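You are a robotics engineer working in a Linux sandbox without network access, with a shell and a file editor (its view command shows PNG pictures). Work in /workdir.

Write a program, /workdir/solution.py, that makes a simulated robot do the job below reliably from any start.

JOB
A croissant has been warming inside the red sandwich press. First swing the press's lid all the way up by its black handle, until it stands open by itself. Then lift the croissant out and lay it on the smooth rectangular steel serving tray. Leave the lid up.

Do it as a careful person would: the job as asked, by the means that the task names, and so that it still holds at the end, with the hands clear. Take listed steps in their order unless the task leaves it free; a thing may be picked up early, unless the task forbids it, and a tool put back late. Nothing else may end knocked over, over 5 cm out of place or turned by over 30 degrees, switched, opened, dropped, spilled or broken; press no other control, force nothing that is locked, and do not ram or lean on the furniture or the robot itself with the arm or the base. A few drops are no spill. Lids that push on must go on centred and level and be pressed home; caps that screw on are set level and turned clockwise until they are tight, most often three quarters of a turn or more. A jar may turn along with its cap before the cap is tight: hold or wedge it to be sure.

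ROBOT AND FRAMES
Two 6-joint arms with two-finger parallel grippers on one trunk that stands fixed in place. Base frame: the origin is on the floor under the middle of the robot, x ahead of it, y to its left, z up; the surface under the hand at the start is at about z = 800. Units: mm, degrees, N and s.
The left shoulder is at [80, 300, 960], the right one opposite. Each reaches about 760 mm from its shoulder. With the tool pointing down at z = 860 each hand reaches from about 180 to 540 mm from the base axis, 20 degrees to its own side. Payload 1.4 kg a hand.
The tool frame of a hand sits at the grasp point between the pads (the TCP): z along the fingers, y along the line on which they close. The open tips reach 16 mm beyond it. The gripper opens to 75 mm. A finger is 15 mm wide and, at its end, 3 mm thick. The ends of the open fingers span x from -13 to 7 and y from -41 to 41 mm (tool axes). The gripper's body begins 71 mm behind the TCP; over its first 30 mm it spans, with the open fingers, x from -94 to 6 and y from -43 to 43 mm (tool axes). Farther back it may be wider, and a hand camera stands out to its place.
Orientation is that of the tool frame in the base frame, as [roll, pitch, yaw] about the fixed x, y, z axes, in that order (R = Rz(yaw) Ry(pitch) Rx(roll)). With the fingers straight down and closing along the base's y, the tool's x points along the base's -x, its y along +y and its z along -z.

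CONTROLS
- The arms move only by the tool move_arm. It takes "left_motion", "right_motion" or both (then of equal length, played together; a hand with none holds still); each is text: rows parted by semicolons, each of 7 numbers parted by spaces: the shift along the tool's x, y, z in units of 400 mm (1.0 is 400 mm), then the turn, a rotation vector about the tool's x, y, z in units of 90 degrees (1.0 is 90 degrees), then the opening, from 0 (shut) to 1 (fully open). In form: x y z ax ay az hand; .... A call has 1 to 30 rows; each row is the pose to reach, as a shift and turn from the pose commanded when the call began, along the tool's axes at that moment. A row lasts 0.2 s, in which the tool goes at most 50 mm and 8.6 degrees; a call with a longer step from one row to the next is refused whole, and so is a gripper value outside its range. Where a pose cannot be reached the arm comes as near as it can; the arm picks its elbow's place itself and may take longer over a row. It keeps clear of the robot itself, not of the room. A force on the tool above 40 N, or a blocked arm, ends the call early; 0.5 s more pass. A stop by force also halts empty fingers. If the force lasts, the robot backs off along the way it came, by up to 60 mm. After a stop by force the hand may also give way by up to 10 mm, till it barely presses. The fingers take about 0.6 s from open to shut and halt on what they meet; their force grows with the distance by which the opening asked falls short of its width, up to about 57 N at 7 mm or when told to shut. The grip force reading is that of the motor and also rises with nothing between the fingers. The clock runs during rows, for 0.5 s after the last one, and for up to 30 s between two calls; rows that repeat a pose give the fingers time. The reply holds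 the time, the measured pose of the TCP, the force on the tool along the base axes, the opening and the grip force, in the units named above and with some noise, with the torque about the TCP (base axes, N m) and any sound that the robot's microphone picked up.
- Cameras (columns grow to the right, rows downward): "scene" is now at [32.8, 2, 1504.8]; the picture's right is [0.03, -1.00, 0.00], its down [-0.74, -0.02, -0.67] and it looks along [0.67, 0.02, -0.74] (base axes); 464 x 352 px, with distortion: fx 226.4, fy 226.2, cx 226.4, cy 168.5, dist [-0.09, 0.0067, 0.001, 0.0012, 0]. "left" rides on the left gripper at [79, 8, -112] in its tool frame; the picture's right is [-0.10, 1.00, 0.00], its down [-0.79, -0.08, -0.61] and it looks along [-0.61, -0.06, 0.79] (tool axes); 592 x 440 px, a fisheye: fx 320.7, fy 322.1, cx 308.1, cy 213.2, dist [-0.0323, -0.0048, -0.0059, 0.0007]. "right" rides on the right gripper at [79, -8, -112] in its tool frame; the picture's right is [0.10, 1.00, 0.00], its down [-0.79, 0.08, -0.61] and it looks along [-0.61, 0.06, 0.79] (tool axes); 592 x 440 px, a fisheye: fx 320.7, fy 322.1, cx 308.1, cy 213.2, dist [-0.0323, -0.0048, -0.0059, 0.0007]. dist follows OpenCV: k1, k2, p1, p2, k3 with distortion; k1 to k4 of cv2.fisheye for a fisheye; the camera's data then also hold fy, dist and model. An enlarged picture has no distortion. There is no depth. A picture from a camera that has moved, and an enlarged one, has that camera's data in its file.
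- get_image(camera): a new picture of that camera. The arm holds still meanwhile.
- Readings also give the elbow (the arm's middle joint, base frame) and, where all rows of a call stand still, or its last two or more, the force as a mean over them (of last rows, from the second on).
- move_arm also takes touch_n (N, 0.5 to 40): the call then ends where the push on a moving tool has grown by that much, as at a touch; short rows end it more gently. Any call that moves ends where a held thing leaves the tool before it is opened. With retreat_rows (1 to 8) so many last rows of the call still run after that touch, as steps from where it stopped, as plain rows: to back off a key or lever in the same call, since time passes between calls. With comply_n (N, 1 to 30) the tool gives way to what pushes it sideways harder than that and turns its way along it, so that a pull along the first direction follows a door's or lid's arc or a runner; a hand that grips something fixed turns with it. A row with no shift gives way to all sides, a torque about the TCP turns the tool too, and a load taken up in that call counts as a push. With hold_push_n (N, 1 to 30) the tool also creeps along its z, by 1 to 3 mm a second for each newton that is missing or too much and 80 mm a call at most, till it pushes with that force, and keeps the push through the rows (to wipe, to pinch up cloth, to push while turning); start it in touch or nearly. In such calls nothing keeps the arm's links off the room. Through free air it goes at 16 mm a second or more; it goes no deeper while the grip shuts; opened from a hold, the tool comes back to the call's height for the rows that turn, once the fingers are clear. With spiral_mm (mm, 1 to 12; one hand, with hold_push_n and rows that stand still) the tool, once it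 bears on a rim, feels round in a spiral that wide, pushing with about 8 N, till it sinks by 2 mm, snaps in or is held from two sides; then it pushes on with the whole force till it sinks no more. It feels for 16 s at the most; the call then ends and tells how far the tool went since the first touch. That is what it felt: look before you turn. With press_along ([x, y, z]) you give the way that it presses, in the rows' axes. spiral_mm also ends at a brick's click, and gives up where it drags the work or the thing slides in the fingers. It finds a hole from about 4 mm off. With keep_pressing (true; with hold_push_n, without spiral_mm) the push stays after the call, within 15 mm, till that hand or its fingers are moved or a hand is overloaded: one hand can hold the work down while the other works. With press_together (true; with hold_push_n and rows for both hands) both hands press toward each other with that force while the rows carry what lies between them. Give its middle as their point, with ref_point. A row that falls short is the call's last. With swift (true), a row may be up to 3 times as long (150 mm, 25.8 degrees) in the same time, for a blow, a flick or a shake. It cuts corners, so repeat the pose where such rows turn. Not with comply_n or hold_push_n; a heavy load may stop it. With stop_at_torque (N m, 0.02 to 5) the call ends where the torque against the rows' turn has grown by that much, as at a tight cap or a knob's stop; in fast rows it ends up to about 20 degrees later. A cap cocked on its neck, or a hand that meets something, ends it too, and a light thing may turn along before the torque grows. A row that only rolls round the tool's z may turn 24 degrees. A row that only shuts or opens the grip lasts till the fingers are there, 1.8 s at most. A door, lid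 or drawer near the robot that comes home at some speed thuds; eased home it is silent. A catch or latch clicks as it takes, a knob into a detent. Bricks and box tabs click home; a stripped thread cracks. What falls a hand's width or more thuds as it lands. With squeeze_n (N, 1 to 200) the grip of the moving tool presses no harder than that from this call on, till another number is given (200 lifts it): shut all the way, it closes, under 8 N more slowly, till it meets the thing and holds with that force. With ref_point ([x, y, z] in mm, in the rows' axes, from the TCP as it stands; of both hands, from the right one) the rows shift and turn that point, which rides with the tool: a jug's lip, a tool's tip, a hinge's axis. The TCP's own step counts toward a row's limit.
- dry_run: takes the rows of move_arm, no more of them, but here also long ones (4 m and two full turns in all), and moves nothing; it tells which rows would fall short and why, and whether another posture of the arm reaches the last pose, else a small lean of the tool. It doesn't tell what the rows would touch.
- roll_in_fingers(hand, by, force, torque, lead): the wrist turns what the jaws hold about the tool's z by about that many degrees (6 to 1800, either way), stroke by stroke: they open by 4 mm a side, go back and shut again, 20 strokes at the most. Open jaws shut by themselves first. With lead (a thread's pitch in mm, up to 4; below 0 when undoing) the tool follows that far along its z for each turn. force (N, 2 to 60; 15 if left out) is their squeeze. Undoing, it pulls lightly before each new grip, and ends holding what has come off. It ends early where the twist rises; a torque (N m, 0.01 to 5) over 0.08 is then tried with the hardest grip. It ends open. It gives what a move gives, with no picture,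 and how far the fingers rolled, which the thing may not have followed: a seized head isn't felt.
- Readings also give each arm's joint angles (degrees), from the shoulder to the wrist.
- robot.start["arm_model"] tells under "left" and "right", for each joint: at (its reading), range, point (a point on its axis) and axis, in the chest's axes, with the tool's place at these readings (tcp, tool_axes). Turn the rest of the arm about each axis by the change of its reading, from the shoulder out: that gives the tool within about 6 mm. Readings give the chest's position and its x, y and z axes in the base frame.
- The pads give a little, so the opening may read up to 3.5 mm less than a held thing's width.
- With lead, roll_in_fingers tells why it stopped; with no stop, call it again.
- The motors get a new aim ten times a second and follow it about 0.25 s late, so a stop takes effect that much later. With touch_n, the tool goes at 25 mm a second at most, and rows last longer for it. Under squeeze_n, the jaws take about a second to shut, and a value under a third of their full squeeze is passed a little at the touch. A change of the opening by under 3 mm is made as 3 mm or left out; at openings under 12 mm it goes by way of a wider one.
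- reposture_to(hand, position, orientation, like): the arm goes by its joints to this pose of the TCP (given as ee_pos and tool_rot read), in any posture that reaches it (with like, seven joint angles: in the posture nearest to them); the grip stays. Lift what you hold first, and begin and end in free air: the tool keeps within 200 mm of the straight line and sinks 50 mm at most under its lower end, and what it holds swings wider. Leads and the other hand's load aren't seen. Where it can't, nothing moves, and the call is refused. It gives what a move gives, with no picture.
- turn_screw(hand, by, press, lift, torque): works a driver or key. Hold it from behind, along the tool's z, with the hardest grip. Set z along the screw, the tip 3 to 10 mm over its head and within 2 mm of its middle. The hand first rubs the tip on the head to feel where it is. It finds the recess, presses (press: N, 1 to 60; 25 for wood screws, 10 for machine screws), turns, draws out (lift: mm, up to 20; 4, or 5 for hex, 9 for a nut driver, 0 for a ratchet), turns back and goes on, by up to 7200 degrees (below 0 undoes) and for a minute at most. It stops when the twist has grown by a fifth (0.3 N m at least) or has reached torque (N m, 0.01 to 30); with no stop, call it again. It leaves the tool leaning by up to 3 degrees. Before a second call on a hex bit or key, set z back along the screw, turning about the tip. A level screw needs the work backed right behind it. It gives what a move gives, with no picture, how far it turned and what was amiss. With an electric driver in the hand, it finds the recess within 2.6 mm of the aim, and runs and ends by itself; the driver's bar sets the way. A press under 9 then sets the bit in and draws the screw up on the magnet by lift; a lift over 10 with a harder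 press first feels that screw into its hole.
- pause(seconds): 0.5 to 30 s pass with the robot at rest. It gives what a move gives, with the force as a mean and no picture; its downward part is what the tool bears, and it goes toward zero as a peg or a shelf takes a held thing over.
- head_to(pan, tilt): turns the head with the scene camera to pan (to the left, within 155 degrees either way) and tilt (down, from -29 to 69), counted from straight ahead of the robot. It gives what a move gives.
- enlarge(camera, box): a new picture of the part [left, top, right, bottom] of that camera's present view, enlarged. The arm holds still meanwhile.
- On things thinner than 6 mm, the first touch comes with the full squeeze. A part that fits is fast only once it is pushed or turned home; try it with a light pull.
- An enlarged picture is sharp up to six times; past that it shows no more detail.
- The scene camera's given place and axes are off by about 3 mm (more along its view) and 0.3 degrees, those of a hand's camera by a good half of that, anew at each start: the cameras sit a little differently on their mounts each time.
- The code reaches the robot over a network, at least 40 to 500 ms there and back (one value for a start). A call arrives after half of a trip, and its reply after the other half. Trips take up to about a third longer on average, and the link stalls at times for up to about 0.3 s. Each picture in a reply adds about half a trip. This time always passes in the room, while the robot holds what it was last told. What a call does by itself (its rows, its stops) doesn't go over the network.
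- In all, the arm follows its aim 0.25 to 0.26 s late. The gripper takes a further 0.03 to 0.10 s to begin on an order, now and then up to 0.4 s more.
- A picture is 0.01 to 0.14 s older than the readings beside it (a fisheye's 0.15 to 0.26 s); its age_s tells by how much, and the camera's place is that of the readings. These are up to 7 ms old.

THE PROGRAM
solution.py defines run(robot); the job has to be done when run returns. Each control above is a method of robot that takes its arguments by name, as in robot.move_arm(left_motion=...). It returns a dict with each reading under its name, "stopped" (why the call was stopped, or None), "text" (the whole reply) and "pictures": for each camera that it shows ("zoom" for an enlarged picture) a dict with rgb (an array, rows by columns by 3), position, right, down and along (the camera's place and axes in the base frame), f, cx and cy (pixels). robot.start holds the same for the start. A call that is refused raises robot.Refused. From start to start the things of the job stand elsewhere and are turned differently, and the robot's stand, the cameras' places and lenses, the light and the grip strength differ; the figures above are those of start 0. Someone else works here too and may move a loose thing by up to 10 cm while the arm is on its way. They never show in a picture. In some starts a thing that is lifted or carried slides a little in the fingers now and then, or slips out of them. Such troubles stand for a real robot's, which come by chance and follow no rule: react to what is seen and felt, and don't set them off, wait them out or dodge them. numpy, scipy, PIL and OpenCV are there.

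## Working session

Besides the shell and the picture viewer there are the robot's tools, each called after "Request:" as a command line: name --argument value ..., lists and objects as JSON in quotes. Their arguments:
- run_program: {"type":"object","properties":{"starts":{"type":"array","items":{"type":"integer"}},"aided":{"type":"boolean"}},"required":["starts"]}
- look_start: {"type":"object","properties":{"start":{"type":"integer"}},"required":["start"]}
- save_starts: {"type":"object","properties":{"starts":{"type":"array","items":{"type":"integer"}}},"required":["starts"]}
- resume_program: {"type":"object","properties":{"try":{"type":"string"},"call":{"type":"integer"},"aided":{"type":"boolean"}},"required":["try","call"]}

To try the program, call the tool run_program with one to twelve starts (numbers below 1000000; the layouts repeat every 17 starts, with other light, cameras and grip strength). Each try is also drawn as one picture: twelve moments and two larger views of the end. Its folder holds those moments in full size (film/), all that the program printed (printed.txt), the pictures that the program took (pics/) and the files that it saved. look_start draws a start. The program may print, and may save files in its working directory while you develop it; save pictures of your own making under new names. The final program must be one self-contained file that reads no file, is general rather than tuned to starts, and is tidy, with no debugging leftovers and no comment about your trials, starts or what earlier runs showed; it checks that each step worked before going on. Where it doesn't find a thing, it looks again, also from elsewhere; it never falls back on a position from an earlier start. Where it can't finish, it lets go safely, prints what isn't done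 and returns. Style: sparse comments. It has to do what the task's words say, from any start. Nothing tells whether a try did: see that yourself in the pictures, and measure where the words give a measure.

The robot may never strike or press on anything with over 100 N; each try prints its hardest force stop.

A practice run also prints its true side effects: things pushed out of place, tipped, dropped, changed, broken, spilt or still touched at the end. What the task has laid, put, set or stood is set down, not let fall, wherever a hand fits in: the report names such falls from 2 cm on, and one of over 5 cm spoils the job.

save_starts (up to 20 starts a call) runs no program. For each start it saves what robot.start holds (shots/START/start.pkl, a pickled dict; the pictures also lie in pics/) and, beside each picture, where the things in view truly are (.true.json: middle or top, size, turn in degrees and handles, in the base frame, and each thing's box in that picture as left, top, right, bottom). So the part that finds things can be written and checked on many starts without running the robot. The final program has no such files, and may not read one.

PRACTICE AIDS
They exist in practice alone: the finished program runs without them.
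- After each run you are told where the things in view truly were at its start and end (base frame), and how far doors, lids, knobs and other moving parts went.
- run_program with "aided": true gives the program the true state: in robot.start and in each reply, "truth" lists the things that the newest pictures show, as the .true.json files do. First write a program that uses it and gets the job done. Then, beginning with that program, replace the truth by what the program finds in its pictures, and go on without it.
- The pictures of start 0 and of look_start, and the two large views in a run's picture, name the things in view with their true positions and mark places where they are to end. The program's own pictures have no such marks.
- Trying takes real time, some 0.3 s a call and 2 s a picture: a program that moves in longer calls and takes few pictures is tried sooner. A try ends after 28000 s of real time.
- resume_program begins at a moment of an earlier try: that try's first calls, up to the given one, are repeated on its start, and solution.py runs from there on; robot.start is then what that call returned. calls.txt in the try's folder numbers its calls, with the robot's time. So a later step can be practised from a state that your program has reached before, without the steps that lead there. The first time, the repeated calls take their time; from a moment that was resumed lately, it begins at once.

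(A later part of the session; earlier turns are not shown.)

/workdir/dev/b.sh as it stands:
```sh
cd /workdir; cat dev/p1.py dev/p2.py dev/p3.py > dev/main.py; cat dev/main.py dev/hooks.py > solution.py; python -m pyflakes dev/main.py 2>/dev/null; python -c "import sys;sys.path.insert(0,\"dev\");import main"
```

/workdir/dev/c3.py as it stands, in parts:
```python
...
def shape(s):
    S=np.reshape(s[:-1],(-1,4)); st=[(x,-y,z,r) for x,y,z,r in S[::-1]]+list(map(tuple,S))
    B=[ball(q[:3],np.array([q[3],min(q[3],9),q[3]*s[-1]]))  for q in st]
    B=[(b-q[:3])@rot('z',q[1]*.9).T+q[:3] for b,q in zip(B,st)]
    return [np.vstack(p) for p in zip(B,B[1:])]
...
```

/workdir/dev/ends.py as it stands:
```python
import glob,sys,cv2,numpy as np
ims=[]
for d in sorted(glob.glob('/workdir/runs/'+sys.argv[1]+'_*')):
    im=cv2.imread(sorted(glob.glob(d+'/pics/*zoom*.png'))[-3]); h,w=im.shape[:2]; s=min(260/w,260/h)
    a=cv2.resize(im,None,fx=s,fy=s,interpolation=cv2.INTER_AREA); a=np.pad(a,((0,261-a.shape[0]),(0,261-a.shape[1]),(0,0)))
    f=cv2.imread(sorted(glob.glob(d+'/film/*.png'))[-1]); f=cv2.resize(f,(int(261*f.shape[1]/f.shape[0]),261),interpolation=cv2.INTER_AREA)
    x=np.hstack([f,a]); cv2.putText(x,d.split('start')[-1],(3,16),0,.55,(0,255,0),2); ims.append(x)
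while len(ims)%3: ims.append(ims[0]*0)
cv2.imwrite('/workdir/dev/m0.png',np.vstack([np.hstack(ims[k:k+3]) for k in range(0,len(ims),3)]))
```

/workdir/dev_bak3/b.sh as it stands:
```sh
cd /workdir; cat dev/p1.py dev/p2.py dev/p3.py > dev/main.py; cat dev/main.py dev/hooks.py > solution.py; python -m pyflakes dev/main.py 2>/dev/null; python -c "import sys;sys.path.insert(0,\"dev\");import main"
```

View /workdir/dev/m0.png

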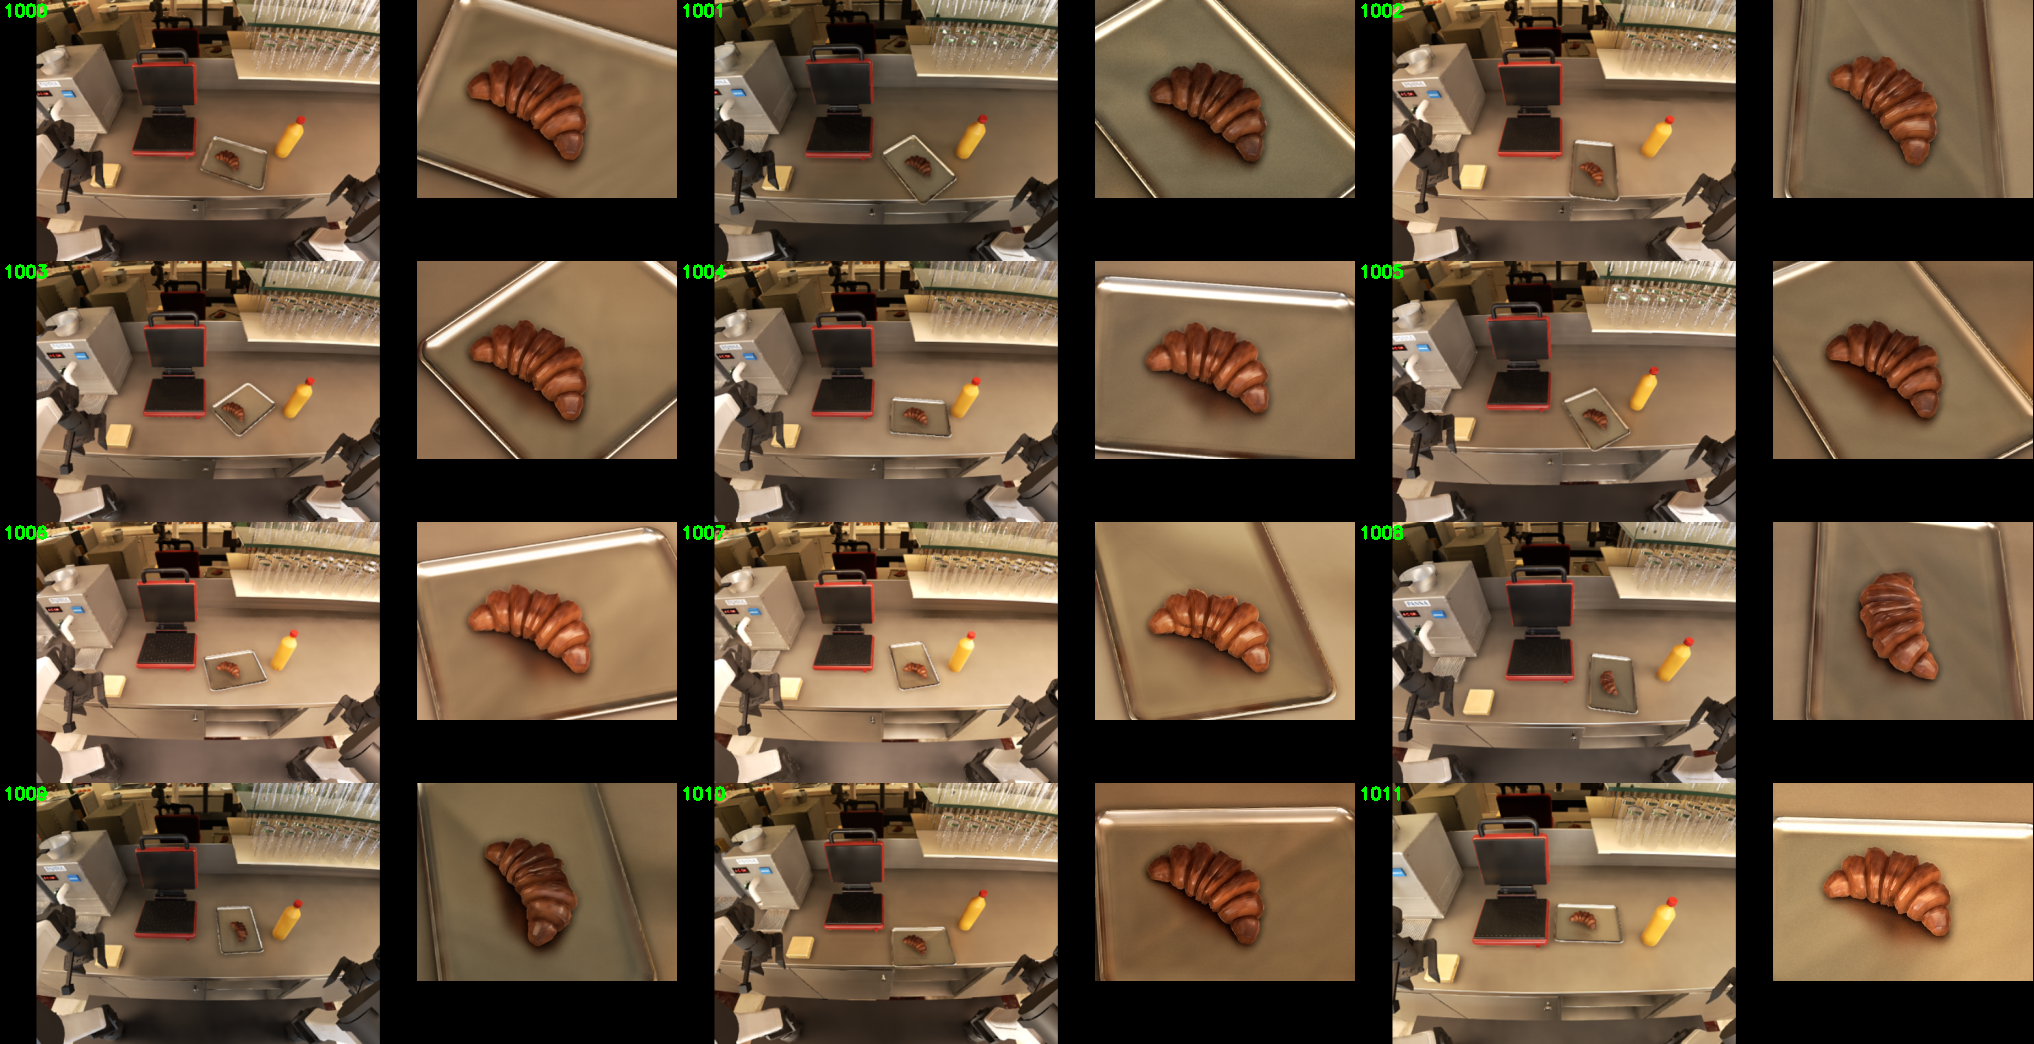

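Request:
run_program --starts '[1012,1013,1014,1015,1016,20417,53381,98764,314159,271828,777001,999983]'

```text
start 1012: the program ran to its end; ended at 110 s after 81 calls; force stops 0; side effects: none; picture: runs/022_start1012/film.png
truly, at the start (base frame, mm): sandwich press plate middle [545.0, 190.0, 903.0], turned to 4.3 degrees (shut 0.0, open 100.0); wholemeal croissant middle [517.0, 190.0, 869.0]; serving tray middle [403.0, -143.0, 807.0], turned -167.0 degrees; ham and cheese sandwich middle [340.0, 430.0, 815.0]; syrup bottle middle [470.0, -370.0, 920.0], turned -180.0 degrees; sandwich press switch middle [429.0, 80.0, 828.0], turned to -7.0 degrees (shut -7.0, open 7.0); sandwich press middle [566.0, 190.0, 834.0], turned -90.0 degrees; cream key middle [565.0, 565.0, 1085.0], slid to -0.0 (shut 0.0, open 4.0)
truly, at the end (base frame, mm): sandwich press plate middle [729.0, 190.0, 1006.0], turned to 100.0 degrees (shut 0.0, open 100.0); wholemeal croissant middle [406.0, -130.0, 819.0]; serving tray middle [403.0, -143.0, 807.0], turned -167.0 degrees; ham and cheese sandwich middle [340.0, 430.0, 815.0]; syrup bottle middle [470.0, -370.0, 920.0], turned -180.0 degrees; sandwich press switch middle [429.0, 80.0, 828.0], turned to -7.0 degrees (shut -7.0, open 7.0); sandwich press middle [566.0, 190.0, 834.0], turned -90.0 degrees; cream key middle [565.0, 565.0, 1085.0], slid to -0.0 (shut 0.0, open 4.0)
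truly, parts that move: sandwich press plate turns from 0 (shut) to 100 (open) degrees: 4.3 at the start, 3.9 to 100 on the way, 100 at the end; sandwich press switch turns from -7 (shut) to 7 (open) degrees: -7 at the start, -7 to -7 on the way, -7 at the end; cream key slides from 0 (shut) to 4 (open) mm: -0 at the start, -0 to -0 on the way, -0 at the end; cream well lid turns from 0 (shut) to 88 (open) degrees: -0 at the start, -0 to -0 on the way, -0 at the end
Done: the lid stands open and the croissant lies on the tray.

start 1013: the program ran to its end; ended at 109 s after 76 calls; force stops 0; side effects: none; picture: runs/022_start1013/film.png
truly, at the start (base frame, mm): sandwich press plate middle [545.0, 190.0, 903.0], turned to 4.3 degrees (shut 0.0, open 100.0); wholemeal croissant middle [517.0, 190.0, 869.0]; serving tray middle [539.0, -169.0, 807.0], turned -68.0 degrees; ham and cheese sandwich middle [340.0, 430.0, 815.0]; syrup bottle middle [470.0, -370.0, 920.0], turned -180.0 degrees; sandwich press switch middle [429.0, 80.0, 828.0], turned to -7.0 degrees (shut -7.0, open 7.0); sandwich press middle [566.0, 190.0, 834.0], turned -90.0 degrees; cream key middle [565.0, 565.0, 1085.0], slid to -0.0 (shut 0.0, open 4.0)
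truly, at the end (base frame, mm): sandwich press plate middle [729.0, 190.0, 1006.0], turned to 100.0 degrees (shut 0.0, open 100.0); wholemeal croissant middle [540.0, -161.0, 819.0]; serving tray middle [539.0, -165.0, 807.0], turned -68.0 degrees; ham and cheese sandwich middle [340.0, 430.0, 815.0]; syrup bottle middle [470.0, -370.0, 920.0], turned -180.0 degrees; sandwich press switch middle [429.0, 80.0, 828.0], turned to -7.0 degrees (shut -7.0, open 7.0); sandwich press middle [566.0, 190.0, 834.0], turned -90.0 degrees; cream key middle [565.0, 565.0, 1085.0], slid to -0.0 (shut 0.0, open 4.0)
truly, parts that move: sandwich press plate turns from 0 (shut) to 100 (open) degrees: 4.3 at the start, 3.8 to 100 on the way, 100 at the end; sandwich press switch turns from -7 (shut) to 7 (open) degrees: -7 at the start, -7 to -7 on the way, -7 at the end; cream key slides from 0 (shut) to 4 (open) mm: -0 at the start, -0 to -0 on the way, -0 at the end; cream well lid turns from 0 (shut) to 88 (open) degrees: -0 at the start, -0 to -0 on the way, -0 at the end
Done: the lid stands open and the croissant lies on the tray.

start 1014: the program ran to its end; ended at 107 s after 87 calls; force stops 0; side effects: none; picture: runs/022_start1014/film.png
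truly, at the start (base frame, mm): sandwich press plate middle [595.0, 140.0, 903.0], turned to 4.3 degrees (shut 0.0, open 100.0); wholemeal croissant middle [567.0, 140.0, 869.0]; serving tray middle [517.0, -160.0, 807.0], turned -78.0 degrees; ham and cheese sandwich middle [390.0, 380.0, 815.0]; syrup bottle middle [520.0, -420.0, 920.0], turned -180.0 degrees; sandwich press switch middle [479.0, 30.0, 828.0], turned to -7.0 degrees (shut -7.0, open 7.0); sandwich press middle [616.0, 140.0, 834.0], turned -90.0 degrees; cream key middle [615.0, 515.0, 1085.0], slid to -0.0 (shut 0.0, open 4.0)
truly, at the end (base frame, mm): sandwich press plate middle [779.0, 140.0, 1006.0], turned to 100.0 degrees (shut 0.0, open 100.0); wholemeal croissant middle [486.0, -157.0, 820.0]; serving tray middle [516.0, -160.0, 807.0], turned -78.0 degrees; ham and cheese sandwich middle [390.0, 380.0, 815.0]; syrup bottle middle [520.0, -420.0, 920.0], turned -180.0 degrees; cream key middle [615.0, 515.0, 1085.0], slid to -0.0 (shut 0.0, open 4.0); sandwich press switch middle [479.0, 30.0, 828.0], turned to -7.0 degrees (shut -7.0, open 7.0)
truly, parts that move: sandwich press plate turns from 0 (shut) to 100 (open) degrees: 4.3 at the start, 4.3 to 100 on the way, 100 at the end; sandwich press switch turns from -7 (shut) to 7 (open) degrees: -7 at the start, -7 to -7 on the way, -7 at the end; cream key slides from 0 (shut) to 4 (open) mm: -0 at the start, -0 to -0 on the way, -0 at the end; cream well lid turns from 0 (shut) to 88 (open) degrees: -0 at the start, -0 to -0 on the way, -0 at the end
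Done: the lid stands open and the croissant lies on the tray.

start 1015: the program ran to its end; ended at 124 s after 79 calls; force stops 0; side effects: none; picture: runs/022_start1015/film.png
truly, at the start (base frame, mm): sandwich press plate middle [545.0, 190.0, 903.0], turned to 4.3 degrees (shut 0.0, open 100.0); wholemeal croissant middle [517.0, 190.0, 869.0]; serving tray middle [358.0, -129.0, 807.0], turned -7.0 degrees; ham and cheese sandwich middle [340.0, 430.0, 815.0]; syrup bottle middle [470.0, -370.0, 920.0], turned -180.0 degrees; sandwich press switch middle [429.0, 80.0, 828.0], turned to -7.0 degrees (shut -7.0, open 7.0); sandwich press middle [566.0, 190.0, 834.0], turned -90.0 degrees; cream key middle [565.0, 565.0, 1085.0], slid to -0.0 (shut 0.0, open 4.0)
truly, at the end (base frame, mm): sandwich press plate middle [729.0, 190.0, 1006.0], turned to 100.0 degrees (shut 0.0, open 100.0); wholemeal croissant middle [370.0, -122.0, 820.0]; serving tray middle [358.0, -129.0, 807.0], turned -7.0 degrees; ham and cheese sandwich middle [340.0, 430.0, 815.0]; syrup bottle middle [470.0, -370.0, 920.0], turned -180.0 degrees; sandwich press switch middle [429.0, 80.0, 828.0], turned to -7.0 degrees (shut -7.0, open 7.0); sandwich press middle [566.0, 190.0, 834.0], turned -90.0 degrees; cream key middle [565.0, 565.0, 1085.0], slid to -0.0 (shut 0.0, open 4.0)
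truly, parts that move: sandwich press plate turns from 0 (shut) to 100 (open) degrees: 4.3 at the start, 4.2 to 100 on the way, 100 at the end; sandwich press switch turns from -7 (shut) to 7 (open) degrees: -7 at the start, -7 to -7 on the way, -7 at the end; cream key slides from 0 (shut) to 4 (open) mm: -0 at the start, -0 to -0 on the way, -0 at the end; cream well lid turns from 0 (shut) to 88 (open) degrees: -0 at the start, -0 to -0 on the way, -0 at the end
Done: the lid stands open and the croissant lies on the tray.

start 1016: the program ran to its end; ended at 103 s after 77 calls; force stops 0; side effects: none; picture: runs/022_start1016/film.png
truly, at the start (base frame, mm): sandwich press plate middle [545.0, 190.0, 903.0], turned to 4.3 degrees (shut 0.0, open 100.0); wholemeal croissant middle [517.0, 190.0, 869.0]; serving tray middle [450.0, -157.0, 807.0], turned 57.0 degrees; ham and cheese sandwich middle [340.0, 430.0, 815.0]; syrup bottle middle [470.0, -370.0, 920.0], turned -180.0 degrees; sandwich press switch middle [429.0, 80.0, 828.0], turned to -7.0 degrees (shut -7.0, open 7.0); sandwich press middle [566.0, 190.0, 834.0], turned -90.0 degrees; cream key middle [565.0, 565.0, 1085.0], slid to -0.0 (shut 0.0, open 4.0)
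truly, at the end (base frame, mm): sandwich press plate middle [729.0, 190.0, 1006.0], turned to 100.0 degrees (shut 0.0, open 100.0); wholemeal croissant middle [420.0, -140.0, 820.0]; serving tray middle [450.0, -156.0, 807.0], turned 57.0 degrees; ham and cheese sandwich middle [340.0, 430.0, 815.0]; syrup bottle middle [470.0, -370.0, 920.0], turned -180.0 degrees; sandwich press switch middle [429.0, 80.0, 828.0], turned to -7.0 degrees (shut -7.0, open 7.0); sandwich press middle [566.0, 190.0, 834.0], turned -90.0 degrees; cream key middle [565.0, 565.0, 1085.0], slid to -0.0 (shut 0.0, open 4.0)
truly, parts that move: sandwich press plate turns from 0 (shut) to 100 (open) degrees: 4.3 at the start, 4.3 to 100 on the way, 100 at the end; sandwich press switch turns from -7 (shut) to 7 (open) degrees: -7 at the start, -7 to -7 on the way, -7 at the end; cream key slides from 0 (shut) to 4 (open) mm: -0 at the start, -0 to -0 on the way, -0 at the end; cream well lid turns from 0 (shut) to 88 (open) degrees: -0 at the start, -0 to -0 on the way, -0 at the end
Done: the lid stands open and the croissant lies on the tray.

start 20417: the program ran to its end; ended at 119 s after 77 calls; force stops 0; side effects: none; picture: runs/022_start20417/film.png
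truly, at the start (base frame, mm): sandwich press plate middle [545.0, 140.0, 903.0], turned to 4.3 degrees (shut 0.0, open 100.0); serving tray middle [503.0, -198.0, 807.0], turned -142.0 degrees; ham and cheese sandwich middle [340.0, 380.0, 815.0]; syrup bottle middle [470.0, -420.0, 920.0], turned -180.0 degrees; sandwich press switch middle [429.0, 30.0, 828.0], turned to -7.0 degrees (shut -7.0, open 7.0); sandwich press middle [566.0, 140.0, 834.0], turned -90.0 degrees; cream key middle [565.0, 515.0, 1085.0], slid to -0.0 (shut 0.0, open 4.0); power switch of the cream whipper middle [559.0, 645.0, 1000.0], turned to 90.0 degrees (shut 0.0, open 90.0); highball middle [742.0, -320.0, 1145.0], turned -105.0 degrees
truly, at the end (base frame, mm): sandwich press plate middle [729.0, 140.0, 1006.0], turned to 100.0 degrees (shut 0.0, open 100.0); wholemeal croissant middle [467.0, -143.0, 820.0]; serving tray middle [502.0, -199.0, 807.0], turned -142.0 degrees; ham and cheese sandwich middle [340.0, 380.0, 815.0]; syrup bottle middle [470.0, -420.0, 920.0], turned -180.0 degrees; cream key middle [565.0, 515.0, 1085.0], slid to -0.0 (shut 0.0, open 4.0); sandwich press switch middle [429.0, 30.0, 828.0], turned to -7.0 degrees (shut -7.0, open 7.0); power switch of the cream whipper middle [559.0, 645.0, 1000.0], turned to 90.0 degrees (shut 0.0, open 90.0); sandwich press middle [566.0, 140.0, 834.0], turned -90.0 degrees
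truly, parts that move: sandwich press plate turns from 0 (shut) to 100 (open) degrees: 4.3 at the start, 4.2 to 100 on the way, 100 at the end; sandwich press switch turns from -7 (shut) to 7 (open) degrees: -7 at the start, -7 to -7 on the way, -7 at the end; cream key slides from 0 (shut) to 4 (open) mm: -0 at the start, -0 to -0 on the way, -0 at the end; power switch of the cream whipper turns from 0 (shut) to 90 (open) degrees: 90 at the start, 90 to 90 on the way, 90 at the end; cream well lid turns from 0 (shut) to 88 (open) degrees: -0 at the start, -0 to -0 on the way, -0 at the end
Done: the lid stands open and the croissant lies on the tray.

start 53381: the program ran to its end; ended at 110 s after 79 calls; force stops 0; side effects: none; picture: runs/022_start53381/film.png
truly, at the start (base frame, mm): sandwich press plate middle [545.0, 190.0, 903.0], turned to 4.3 degrees (shut 0.0, open 100.0); wholemeal croissant middle [517.0, 190.0, 869.0]; serving tray middle [448.0, -176.0, 807.0], turned 175.0 degrees; ham and cheese sandwich middle [340.0, 430.0, 815.0]; syrup bottle middle [470.0, -370.0, 920.0], turned -180.0 degrees; sandwich press switch middle [429.0, 80.0, 828.0], turned to -7.0 degrees (shut -7.0, open 7.0); sandwich press middle [566.0, 190.0, 834.0], turned -90.0 degrees; cream key middle [565.0, 565.0, 1085.0], slid to -0.0 (shut 0.0, open 4.0)
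truly, at the end (base frame, mm): sandwich press plate middle [729.0, 190.0, 1006.0], turned to 100.0 degrees (shut 0.0, open 100.0); wholemeal croissant middle [455.0, -158.0, 820.0]; serving tray middle [447.0, -176.0, 807.0], turned 175.0 degrees; ham and cheese sandwich middle [340.0, 430.0, 815.0]; syrup bottle middle [470.0, -370.0, 920.0], turned -180.0 degrees; sandwich press switch middle [429.0, 80.0, 828.0], turned to -7.0 degrees (shut -7.0, open 7.0); sandwich press middle [566.0, 190.0, 834.0], turned -90.0 degrees; cream key middle [565.0, 565.0, 1085.0], slid to -0.0 (shut 0.0, open 4.0)
truly, parts that move: sandwich press plate turns from 0 (shut) to 100 (open) degrees: 4.3 at the start, 4.3 to 100 on the way, 100 at the end; sandwich press switch turns from -7 (shut) to 7 (open) degrees: -7 at the start, -7 to -7 on the way, -7 at the end; cream key slides from 0 (shut) to 4 (open) mm: -0 at the start, -0 to -0 on the way, -0 at the end; cream well lid turns from 0 (shut) to 88 (open) degrees: -0 at the start, -0 to -0 on the way, -0 at the end
Done: the lid stands open and the croissant lies on the tray.

start 98764: the program ran to its end; ended at 101 s after 82 calls; force stops 0; side effects: none; picture: runs/022_start98764/film.png
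truly, at the start (base frame, mm): sandwich press plate middle [595.0, 140.0, 903.0], turned to 4.3 degrees (shut 0.0, open 100.0); wholemeal croissant middle [567.0, 140.0, 869.0]; serving tray middle [517.0, -160.0, 807.0], turned -78.0 degrees; ham and cheese sandwich middle [390.0, 380.0, 815.0]; syrup bottle middle [520.0, -420.0, 920.0], turned -180.0 degrees; sandwich press switch middle [479.0, 30.0, 828.0], turned to -7.0 degrees (shut -7.0, open 7.0); sandwich press middle [616.0, 140.0, 834.0], turned -90.0 degrees; cream key middle [615.0, 515.0, 1085.0], slid to -0.0 (shut 0.0, open 4.0)
truly, at the end (base frame, mm): sandwich press plate middle [780.0, 140.0, 1006.0], turned to 100.0 degrees (shut 0.0, open 100.0); wholemeal croissant middle [494.0, -170.0, 819.0]; serving tray middle [517.0, -160.0, 807.0], turned -78.0 degrees; ham and cheese sandwich middle [390.0, 380.0, 815.0]; syrup bottle middle [520.0, -420.0, 920.0], turned -180.0 degrees; cream key middle [615.0, 515.0, 1085.0], slid to -0.0 (shut 0.0, open 4.0); sandwich press switch middle [479.0, 31.0, 828.0], turned to -7.0 degrees (shut -7.0, open 7.0)
truly, parts that move: sandwich press plate turns from 0 (shut) to 100 (open) degrees: 4.3 at the start, 4 to 100 on the way, 100 at the end; sandwich press switch turns from -7 (shut) to 7 (open) degrees: -7 at the start, -7 to -7 on the way, -7 at the end; cream key slides from 0 (shut) to 4 (open) mm: -0 at the start, -0 to -0 on the way, -0 at the end; cream well lid turns from 0 (shut) to 88 (open) degrees: -0 at the start, -0 to -0 on the way, -0 at the end
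Done: the lid stands open and the croissant lies on the tray.

start 314159: the program ran to its end; ended at 119 s after 79 calls; force stops 0; side effects: none; picture: runs/022_start314159/film.png
truly, at the start (base frame, mm): sandwich press plate middle [545.0, 140.0, 903.0], turned to 4.3 degrees (shut 0.0, open 100.0); serving tray middle [389.0, -146.0, 807.0], turned -97.0 degrees; ham and cheese sandwich middle [340.0, 380.0, 815.0]; syrup bottle middle [470.0, -420.0, 920.0], turned -180.0 degrees; sandwich press switch middle [429.0, 30.0, 828.0], turned to -7.0 degrees (shut -7.0, open 7.0); sandwich press middle [566.0, 140.0, 834.0], turned -90.0 degrees; cream key middle [565.0, 515.0, 1085.0], slid to -0.0 (shut 0.0, open 4.0); power switch of the cream whipper middle [559.0, 645.0, 1000.0], turned to 90.0 degrees (shut 0.0, open 90.0); highball middle [742.0, -320.0, 1145.0], turned -105.0 degrees
truly, at the end (base frame, mm): sandwich press plate middle [729.0, 140.0, 1006.0], turned to 100.0 degrees (shut 0.0, open 100.0); wholemeal croissant middle [370.0, -144.0, 820.0]; serving tray middle [387.0, -145.0, 807.0], turned -97.0 degrees; ham and cheese sandwich middle [340.0, 380.0, 815.0]; syrup bottle middle [470.0, -420.0, 920.0], turned -180.0 degrees; cream key middle [565.0, 515.0, 1085.0], slid to -0.0 (shut 0.0, open 4.0); sandwich press switch middle [429.0, 30.0, 828.0], turned to -7.0 degrees (shut -7.0, open 7.0); sandwich press middle [566.0, 140.0, 834.0], turned -90.0 degrees; power switch of the cream whipper middle [559.0, 645.0, 1000.0], turned to 90.0 degrees (shut 0.0, open 90.0)
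truly, parts that move: sandwich press plate turns from 0 (shut) to 100 (open) degrees: 4.3 at the start, 4.3 to 100 on the way, 100 at the end; sandwich press switch turns from -7 (shut) to 7 (open) degrees: -7 at the start, -7 to -7 on the way, -7 at the end; cream key slides from 0 (shut) to 4 (open) mm: -0 at the start, -0 to -0 on the way, -0 at the end; power switch of the cream whipper turns from 0 (shut) to 90 (open) degrees: 90 at the start, 90 to 90 on the way, 90 at the end; cream well lid turns from 0 (shut) to 88 (open) degrees: -0 at the start, -0 to -0 on the way, -0 at the end
Done: the lid stands open and the croissant lies on the tray.

start 271828: the program ran to its end; ended at 96 s after 79 calls; force stops 0; side effects: none; picture: runs/022_start271828/film.png
truly, at the start (base frame, mm): sandwich press plate middle [545.0, 190.0, 903.0], turned to 4.3 degrees (shut 0.0, open 100.0); wholemeal croissant middle [517.0, 190.0, 869.0]; serving tray middle [406.0, -153.0, 807.0], turned 124.0 degrees; ham and cheese sandwich middle [340.0, 430.0, 815.0]; syrup bottle middle [470.0, -370.0, 920.0], turned -180.0 degrees; sandwich press switch middle [429.0, 80.0, 828.0], turned to -7.0 degrees (shut -7.0, open 7.0); sandwich press middle [566.0, 190.0, 834.0], turned -90.0 degrees; cream key middle [565.0, 565.0, 1085.0], slid to -0.0 (shut 0.0, open 4.0)
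truly, at the end (base frame, mm): sandwich press plate middle [729.0, 190.0, 1006.0], turned to 100.0 degrees (shut 0.0, open 100.0); wholemeal croissant middle [403.0, -148.0, 820.0]; serving tray middle [404.0, -152.0, 807.0], turned 124.0 degrees; ham and cheese sandwich middle [340.0, 430.0, 815.0]; syrup bottle middle [470.0, -370.0, 920.0], turned -180.0 degrees; sandwich press switch middle [429.0, 80.0, 828.0], turned to -7.0 degrees (shut -7.0, open 7.0); sandwich press middle [566.0, 190.0, 834.0], turned -90.0 degrees; cream key middle [565.0, 565.0, 1085.0], slid to -0.0 (shut 0.0, open 4.0)
truly, parts that move: sandwich press plate turns from 0 (shut) to 100 (open) degrees: 4.3 at the start, 4.3 to 100 on the way, 100 at the end; sandwich press switch turns from -7 (shut) to 7 (open) degrees: -7 at the start, -7 to -7 on the way, -7 at the end; cream key slides from 0 (shut) to 4 (open) mm: -0 at the start, -0 to -0 on the way, -0 at the end; cream well lid turns from 0 (shut) to 88 (open) degrees: -0 at the start, -0 to -0 on the way, -0 at the end
Done: the lid stands open and the croissant lies on the tray.

start 777001: the program ran to its end; ended at 130 s after 82 calls; force stops 0; side effects: none; picture: runs/022_start777001/film.png
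truly, at the start (base frame, mm): sandwich press plate middle [545.0, 140.0, 903.0], turned to 4.3 degrees (shut 0.0, open 100.0); serving tray middle [389.0, -146.0, 807.0], turned -97.0 degrees; ham and cheese sandwich middle [340.0, 380.0, 815.0]; syrup bottle middle [470.0, -420.0, 920.0], turned -180.0 degrees; sandwich press switch middle [429.0, 30.0, 828.0], turned to -7.0 degrees (shut -7.0, open 7.0); sandwich press middle [566.0, 140.0, 834.0], turned -90.0 degrees; cream key middle [565.0, 515.0, 1085.0], slid to -0.0 (shut 0.0, open 4.0); power switch of the cream whipper middle [559.0, 645.0, 1000.0], turned to 90.0 degrees (shut 0.0, open 90.0); highball middle [742.0, -320.0, 1145.0], turned -105.0 degrees
truly, at the end (base frame, mm): sandwich press plate middle [729.0, 140.0, 1006.0], turned to 100.0 degrees (shut 0.0, open 100.0); wholemeal croissant middle [363.0, -145.0, 819.0]; serving tray middle [389.0, -146.0, 807.0], turned -97.0 degrees; ham and cheese sandwich middle [340.0, 380.0, 815.0]; syrup bottle middle [470.0, -420.0, 920.0], turned -180.0 degrees; cream key middle [565.0, 515.0, 1085.0], slid to -0.0 (shut 0.0, open 4.0); sandwich press switch middle [429.0, 30.0, 828.0], turned to -7.0 degrees (shut -7.0, open 7.0); power switch of the cream whipper middle [559.0, 645.0, 1000.0], turned to 90.0 degrees (shut 0.0, open 90.0); sandwich press middle [566.0, 140.0, 834.0], turned -90.0 degrees
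truly, parts that move: sandwich press plate turns from 0 (shut) to 100 (open) degrees: 4.3 at the start, 4.3 to 100 on the way, 100 at the end; sandwich press switch turns from -7 (shut) to 7 (open) degrees: -7 at the start, -7 to -7 on the way, -7 at the end; cream key slides from 0 (shut) to 4 (open) mm: -0 at the start, -0 to -0 on the way, -0 at the end; power switch of the cream whipper turns from 0 (shut) to 90 (open) degrees: 90 at the start, 90 to 90 on the way, 90 at the end; cream well lid turns from 0 (shut) to 88 (open) degrees: -0 at the start, -0 to -0 on the way, -0 at the end
Done: the lid stands open and the croissant lies on the tray.

start 999983: the program ran to its end; ended at 109 s after 78 calls; force stops 0; side effects: none; picture: runs/022_start999983/film.png
truly, at the start (base frame, mm): sandwich press plate middle [545.0, 190.0, 903.0], turned to 4.3 degrees (shut 0.0, open 100.0); wholemeal croissant middle [517.0, 190.0, 869.0]; serving tray middle [403.0, -143.0, 807.0], turned -167.0 degrees; ham and cheese sandwich middle [340.0, 430.0, 815.0]; syrup bottle middle [470.0, -370.0, 920.0], turned -180.0 degrees; sandwich press switch middle [429.0, 80.0, 828.0], turned to -7.0 degrees (shut -7.0, open 7.0); sandwich press middle [566.0, 190.0, 834.0], turned -90.0 degrees; cream key middle [565.0, 565.0, 1085.0], slid to -0.0 (shut 0.0, open 4.0)
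truly, at the end (base frame, mm): sandwich press plate middle [729.0, 190.0, 1006.0], turned to 100.0 degrees (shut 0.0, open 100.0); wholemeal croissant middle [420.0, -98.0, 819.0]; serving tray middle [403.0, -143.0, 807.0], turned -167.0 degrees; ham and cheese sandwich middle [340.0, 430.0, 815.0]; syrup bottle middle [470.0, -370.0, 920.0], turned -180.0 degrees; sandwich press switch middle [429.0, 80.0, 828.0], turned to -7.0 degrees (shut -7.0, open 7.0); sandwich press middle [566.0, 190.0, 834.0], turned -90.0 degrees; cream key middle [565.0, 565.0, 1085.0], slid to -0.0 (shut 0.0, open 4.0)
truly, parts that move: sandwich press plate turns from 0 (shut) to 100 (open) degrees: 4.3 at the start, 4.2 to 100 on the way, 100 at the end; sandwich press switch turns from -7 (shut) to 7 (open) degrees: -7 at the start, -7 to -7 on the way, -7 at the end; cream key slides from 0 (shut) to 4 (open) mm: -0 at the start, -0 to -0 on the way, -0 at the end; cream well lid turns from 0 (shut) to 88 (open) degrees: -0 at the start, -0 to -0 on the way, -0 at the end
Done: the lid stands open and the croissant lies on the tray.
```

```bash
cd /workdir; python dev/ends.py 022; md5sum solution.py runs/022_start1012/solution.py; grep -il -E "thud|slip|left the tool|leaves" runs/02[12]_*/calls.txt runs/02[12]_*/printed.txt; head -12 runs/022_start1012/calls.txt | cut -c1-160; for d in runs/02[12]_*; do grep -c squeeze_n $d/calls.txt; done | tr '\n' ' '
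```

```text
6ce374f6424c6ed8f37a82ba85127523  solution.py
6ce374f6424c6ed8f37a82ba85127523  runs/022_start1012/solution.py
1 3.2 s move_arm
2 5.3 s move_arm
3 6.6 s head_to
4 6.8 s get_image
5 7.0 s enlarge
6 7.6 s enlarge
7 12.2 s move_arm
8 12.4 s enlarge
9 12.8 s get_image
10 13.8 s move_arm
11 14.0 s enlarge
12 14.3 s get_image
0 0 0 0 0 0 0 0 0 0 0 0 0 0 0 0 0 0 0 0 0 0 0 0 
```

View /workdir/dev/m0.png

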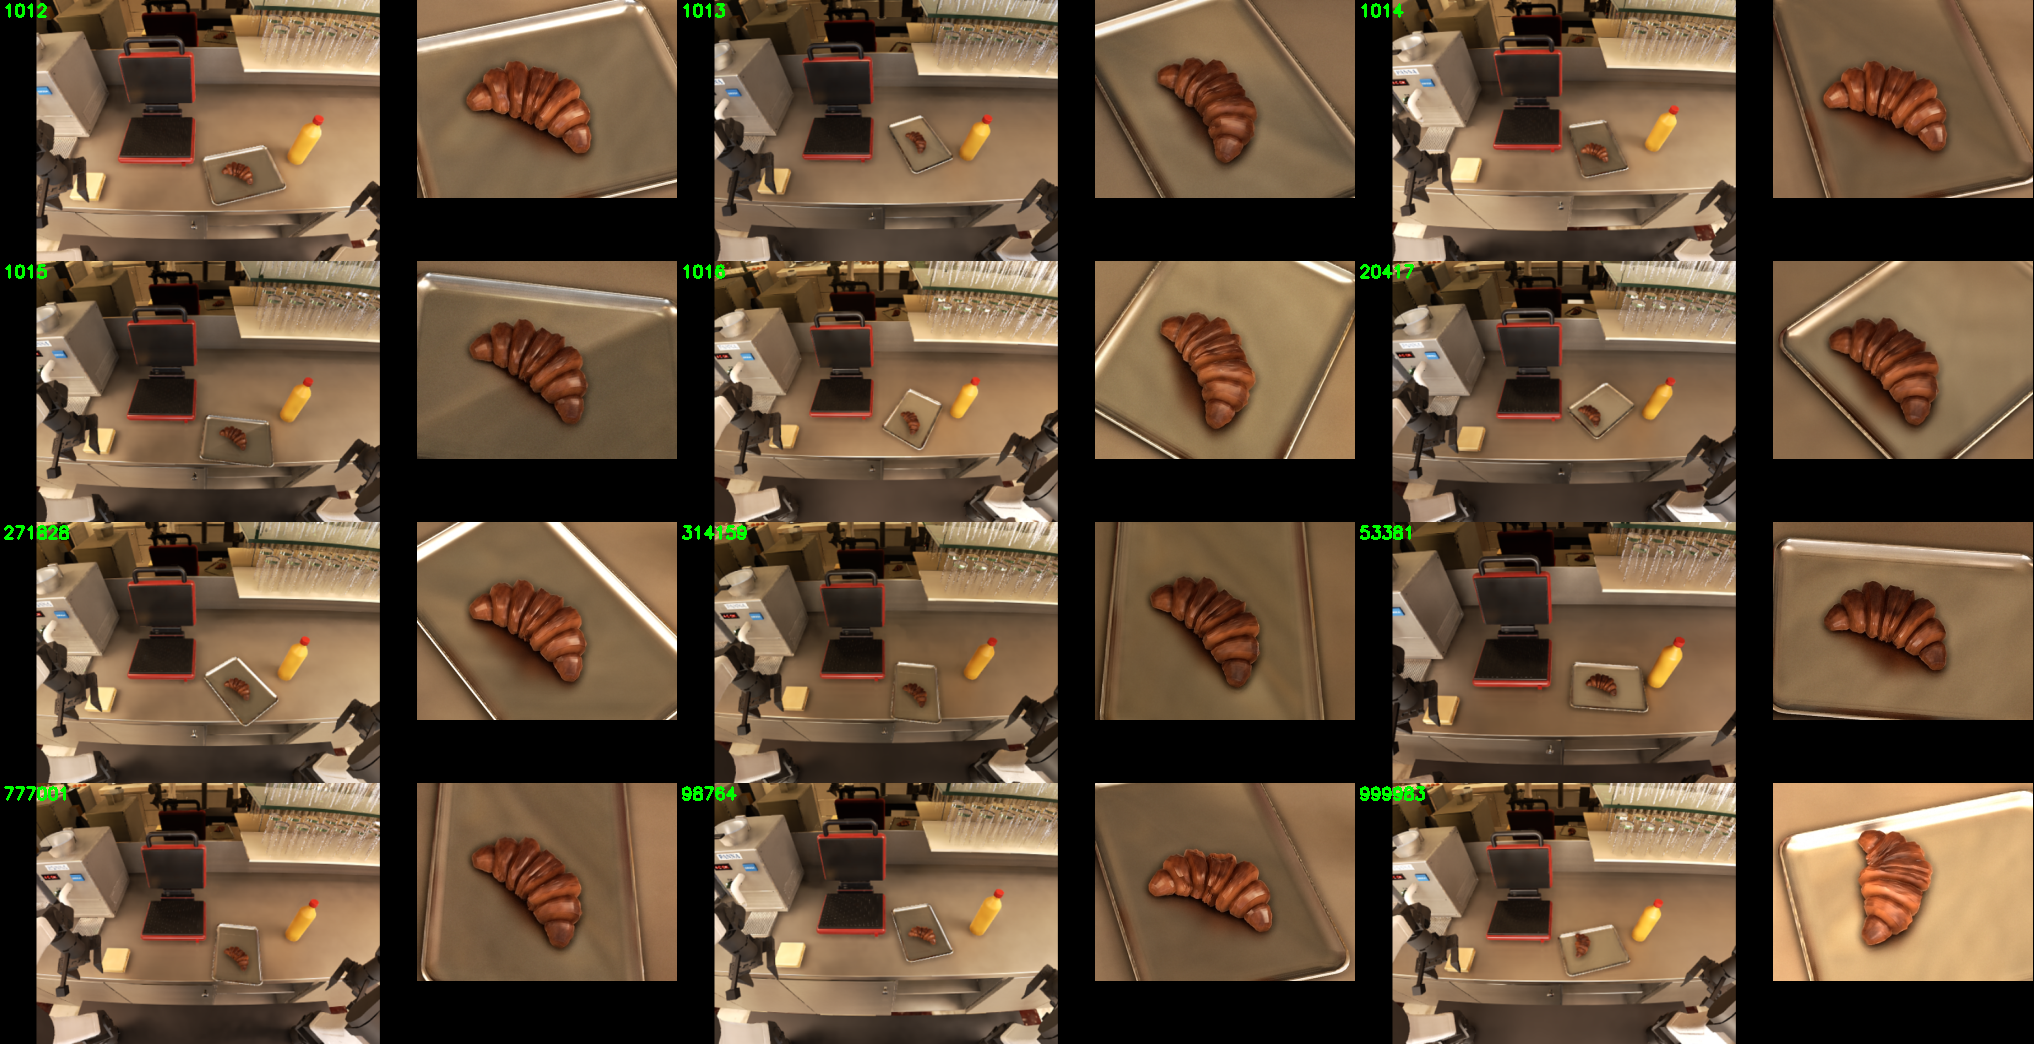

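```bash
cd /workdir; python - <<'EOF'
import glob,cv2,numpy as np
ims=[]
for d in ('runs/022_start999983','runs/022_start1012'):
    fs=[f for f in sorted(glob.glob(d+'/pics/*.png'))]
    L=[f for f in fs if 'left' in f or 'right' in f]; k=fs.index(L[-1])
    for f in L[-4:]+[fs[k+1]]:
        im=cv2.imread(f); im=cv2.resize(im,(400,int(400*im.shape[0]/im.shape[1])),interpolation=cv2.INTER_AREA)[:300]; im=np.pad(im,((0,300-im.shape[0]),(0,0),(0,0)))
        cv2.putText(im,d[14:]+' '+f[-12:-4],(3,16),0,.5,(0,255,0),1); ims.append(im)
cv2.imwrite('dev/m0.png',np.vstack([np.hstack(ims[:5]),np.hstack(ims[5:])]))
EOF
```

```text
(no output)
```

View /workdir/dev/m0.png

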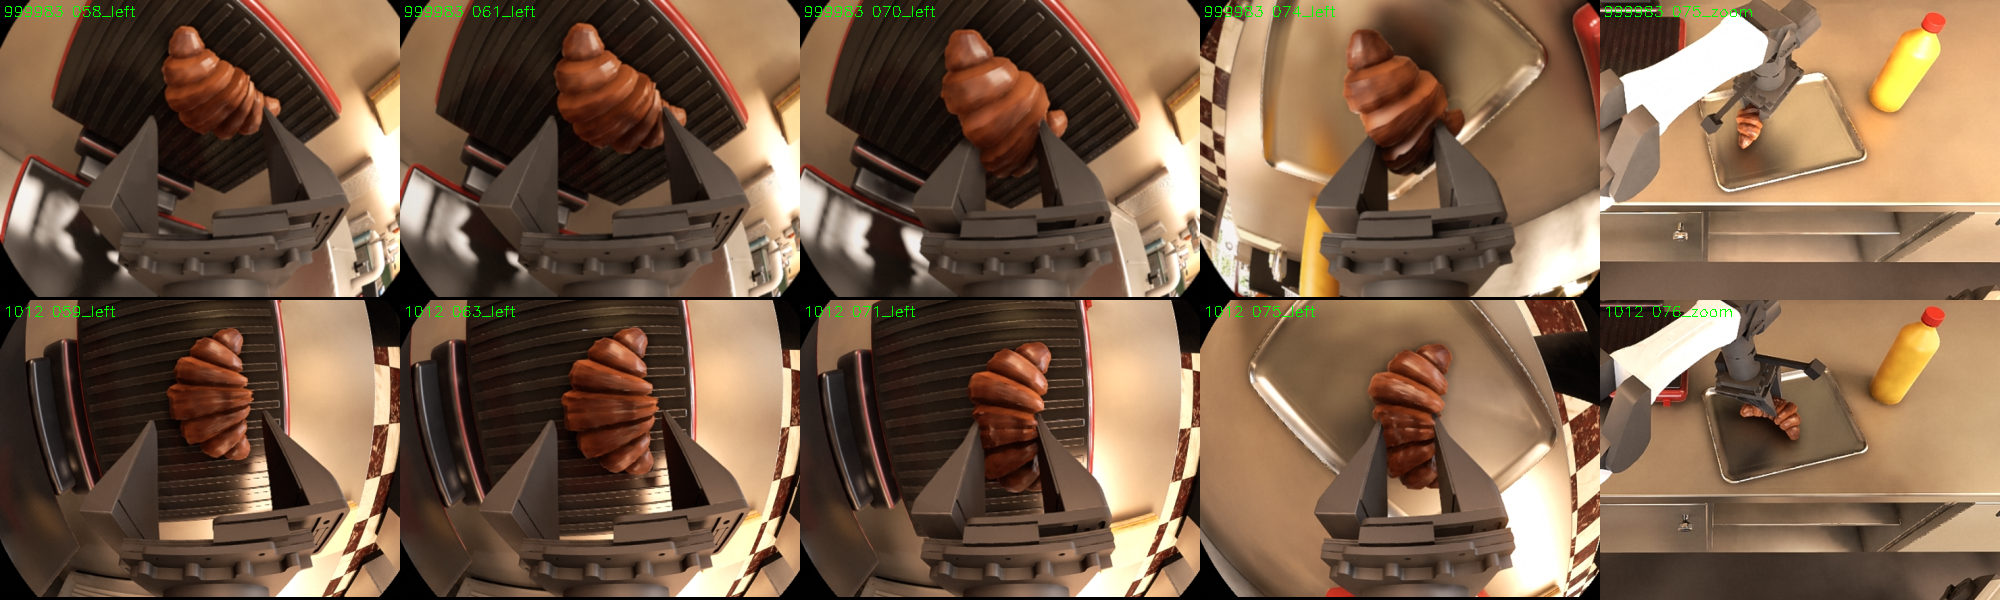

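```bash
cd /workdir; cp solution.py dev/final_v1.py; sh dev/b.sh; python -c "import solution"; rm -f log.txt
```

```text
(no output)
```

Request:
run_program --starts '[999983]' --aided true

```text
start 999983: the program ran to its end; ended at 108 s after 78 calls; force stops 0; side effects: none; picture: runs/023_start999983/film.png
truly, at the start (base frame, mm): sandwich press plate middle [545.0, 190.0, 903.0], turned to 4.3 degrees (shut 0.0, open 100.0); wholemeal croissant middle [517.0, 190.0, 869.0]; serving tray middle [403.0, -143.0, 807.0], turned -167.0 degrees; ham and cheese sandwich middle [340.0, 430.0, 815.0]; syrup bottle middle [470.0, -370.0, 920.0], turned -180.0 degrees; sandwich press switch middle [429.0, 80.0, 828.0], turned to -7.0 degrees (shut -7.0, open 7.0); sandwich press middle [566.0, 190.0, 834.0], turned -90.0 degrees; cream key middle [565.0, 565.0, 1085.0], slid to -0.0 (shut 0.0, open 4.0)
truly, at the end (base frame, mm): sandwich press plate middle [729.0, 190.0, 1006.0], turned to 100.0 degrees (shut 0.0, open 100.0); wholemeal croissant middle [408.0, -76.0, 819.0]; serving tray middle [403.0, -143.0, 807.0], turned -167.0 degrees; ham and cheese sandwich middle [340.0, 430.0, 815.0]; syrup bottle middle [470.0, -370.0, 920.0], turned -180.0 degrees; sandwich press switch middle [429.0, 80.0, 828.0], turned to -7.0 degrees (shut -7.0, open 7.0); sandwich press middle [566.0, 190.0, 834.0], turned -90.0 degrees; cream key middle [565.0, 565.0, 1085.0], slid to -0.0 (shut 0.0, open 4.0)
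truly, parts that move: sandwich press plate turns from 0 (shut) to 100 (open) degrees: 4.3 at the start, 3.8 to 100 on the way, 100 at the end; sandwich press switch turns from -7 (shut) to 7 (open) degrees: -7 at the start, -7 to -7 on the way, -7 at the end; cream key slides from 0 (shut) to 4 (open) mm: -0 at the start, -0 to -0 on the way, -0 at the end; cream well lid turns from 0 (shut) to 88 (open) degrees: -0 at the start, -0 to -0 on the way, -0 at the end
Done: the lid stands open and the croissant lies on the tray.
```

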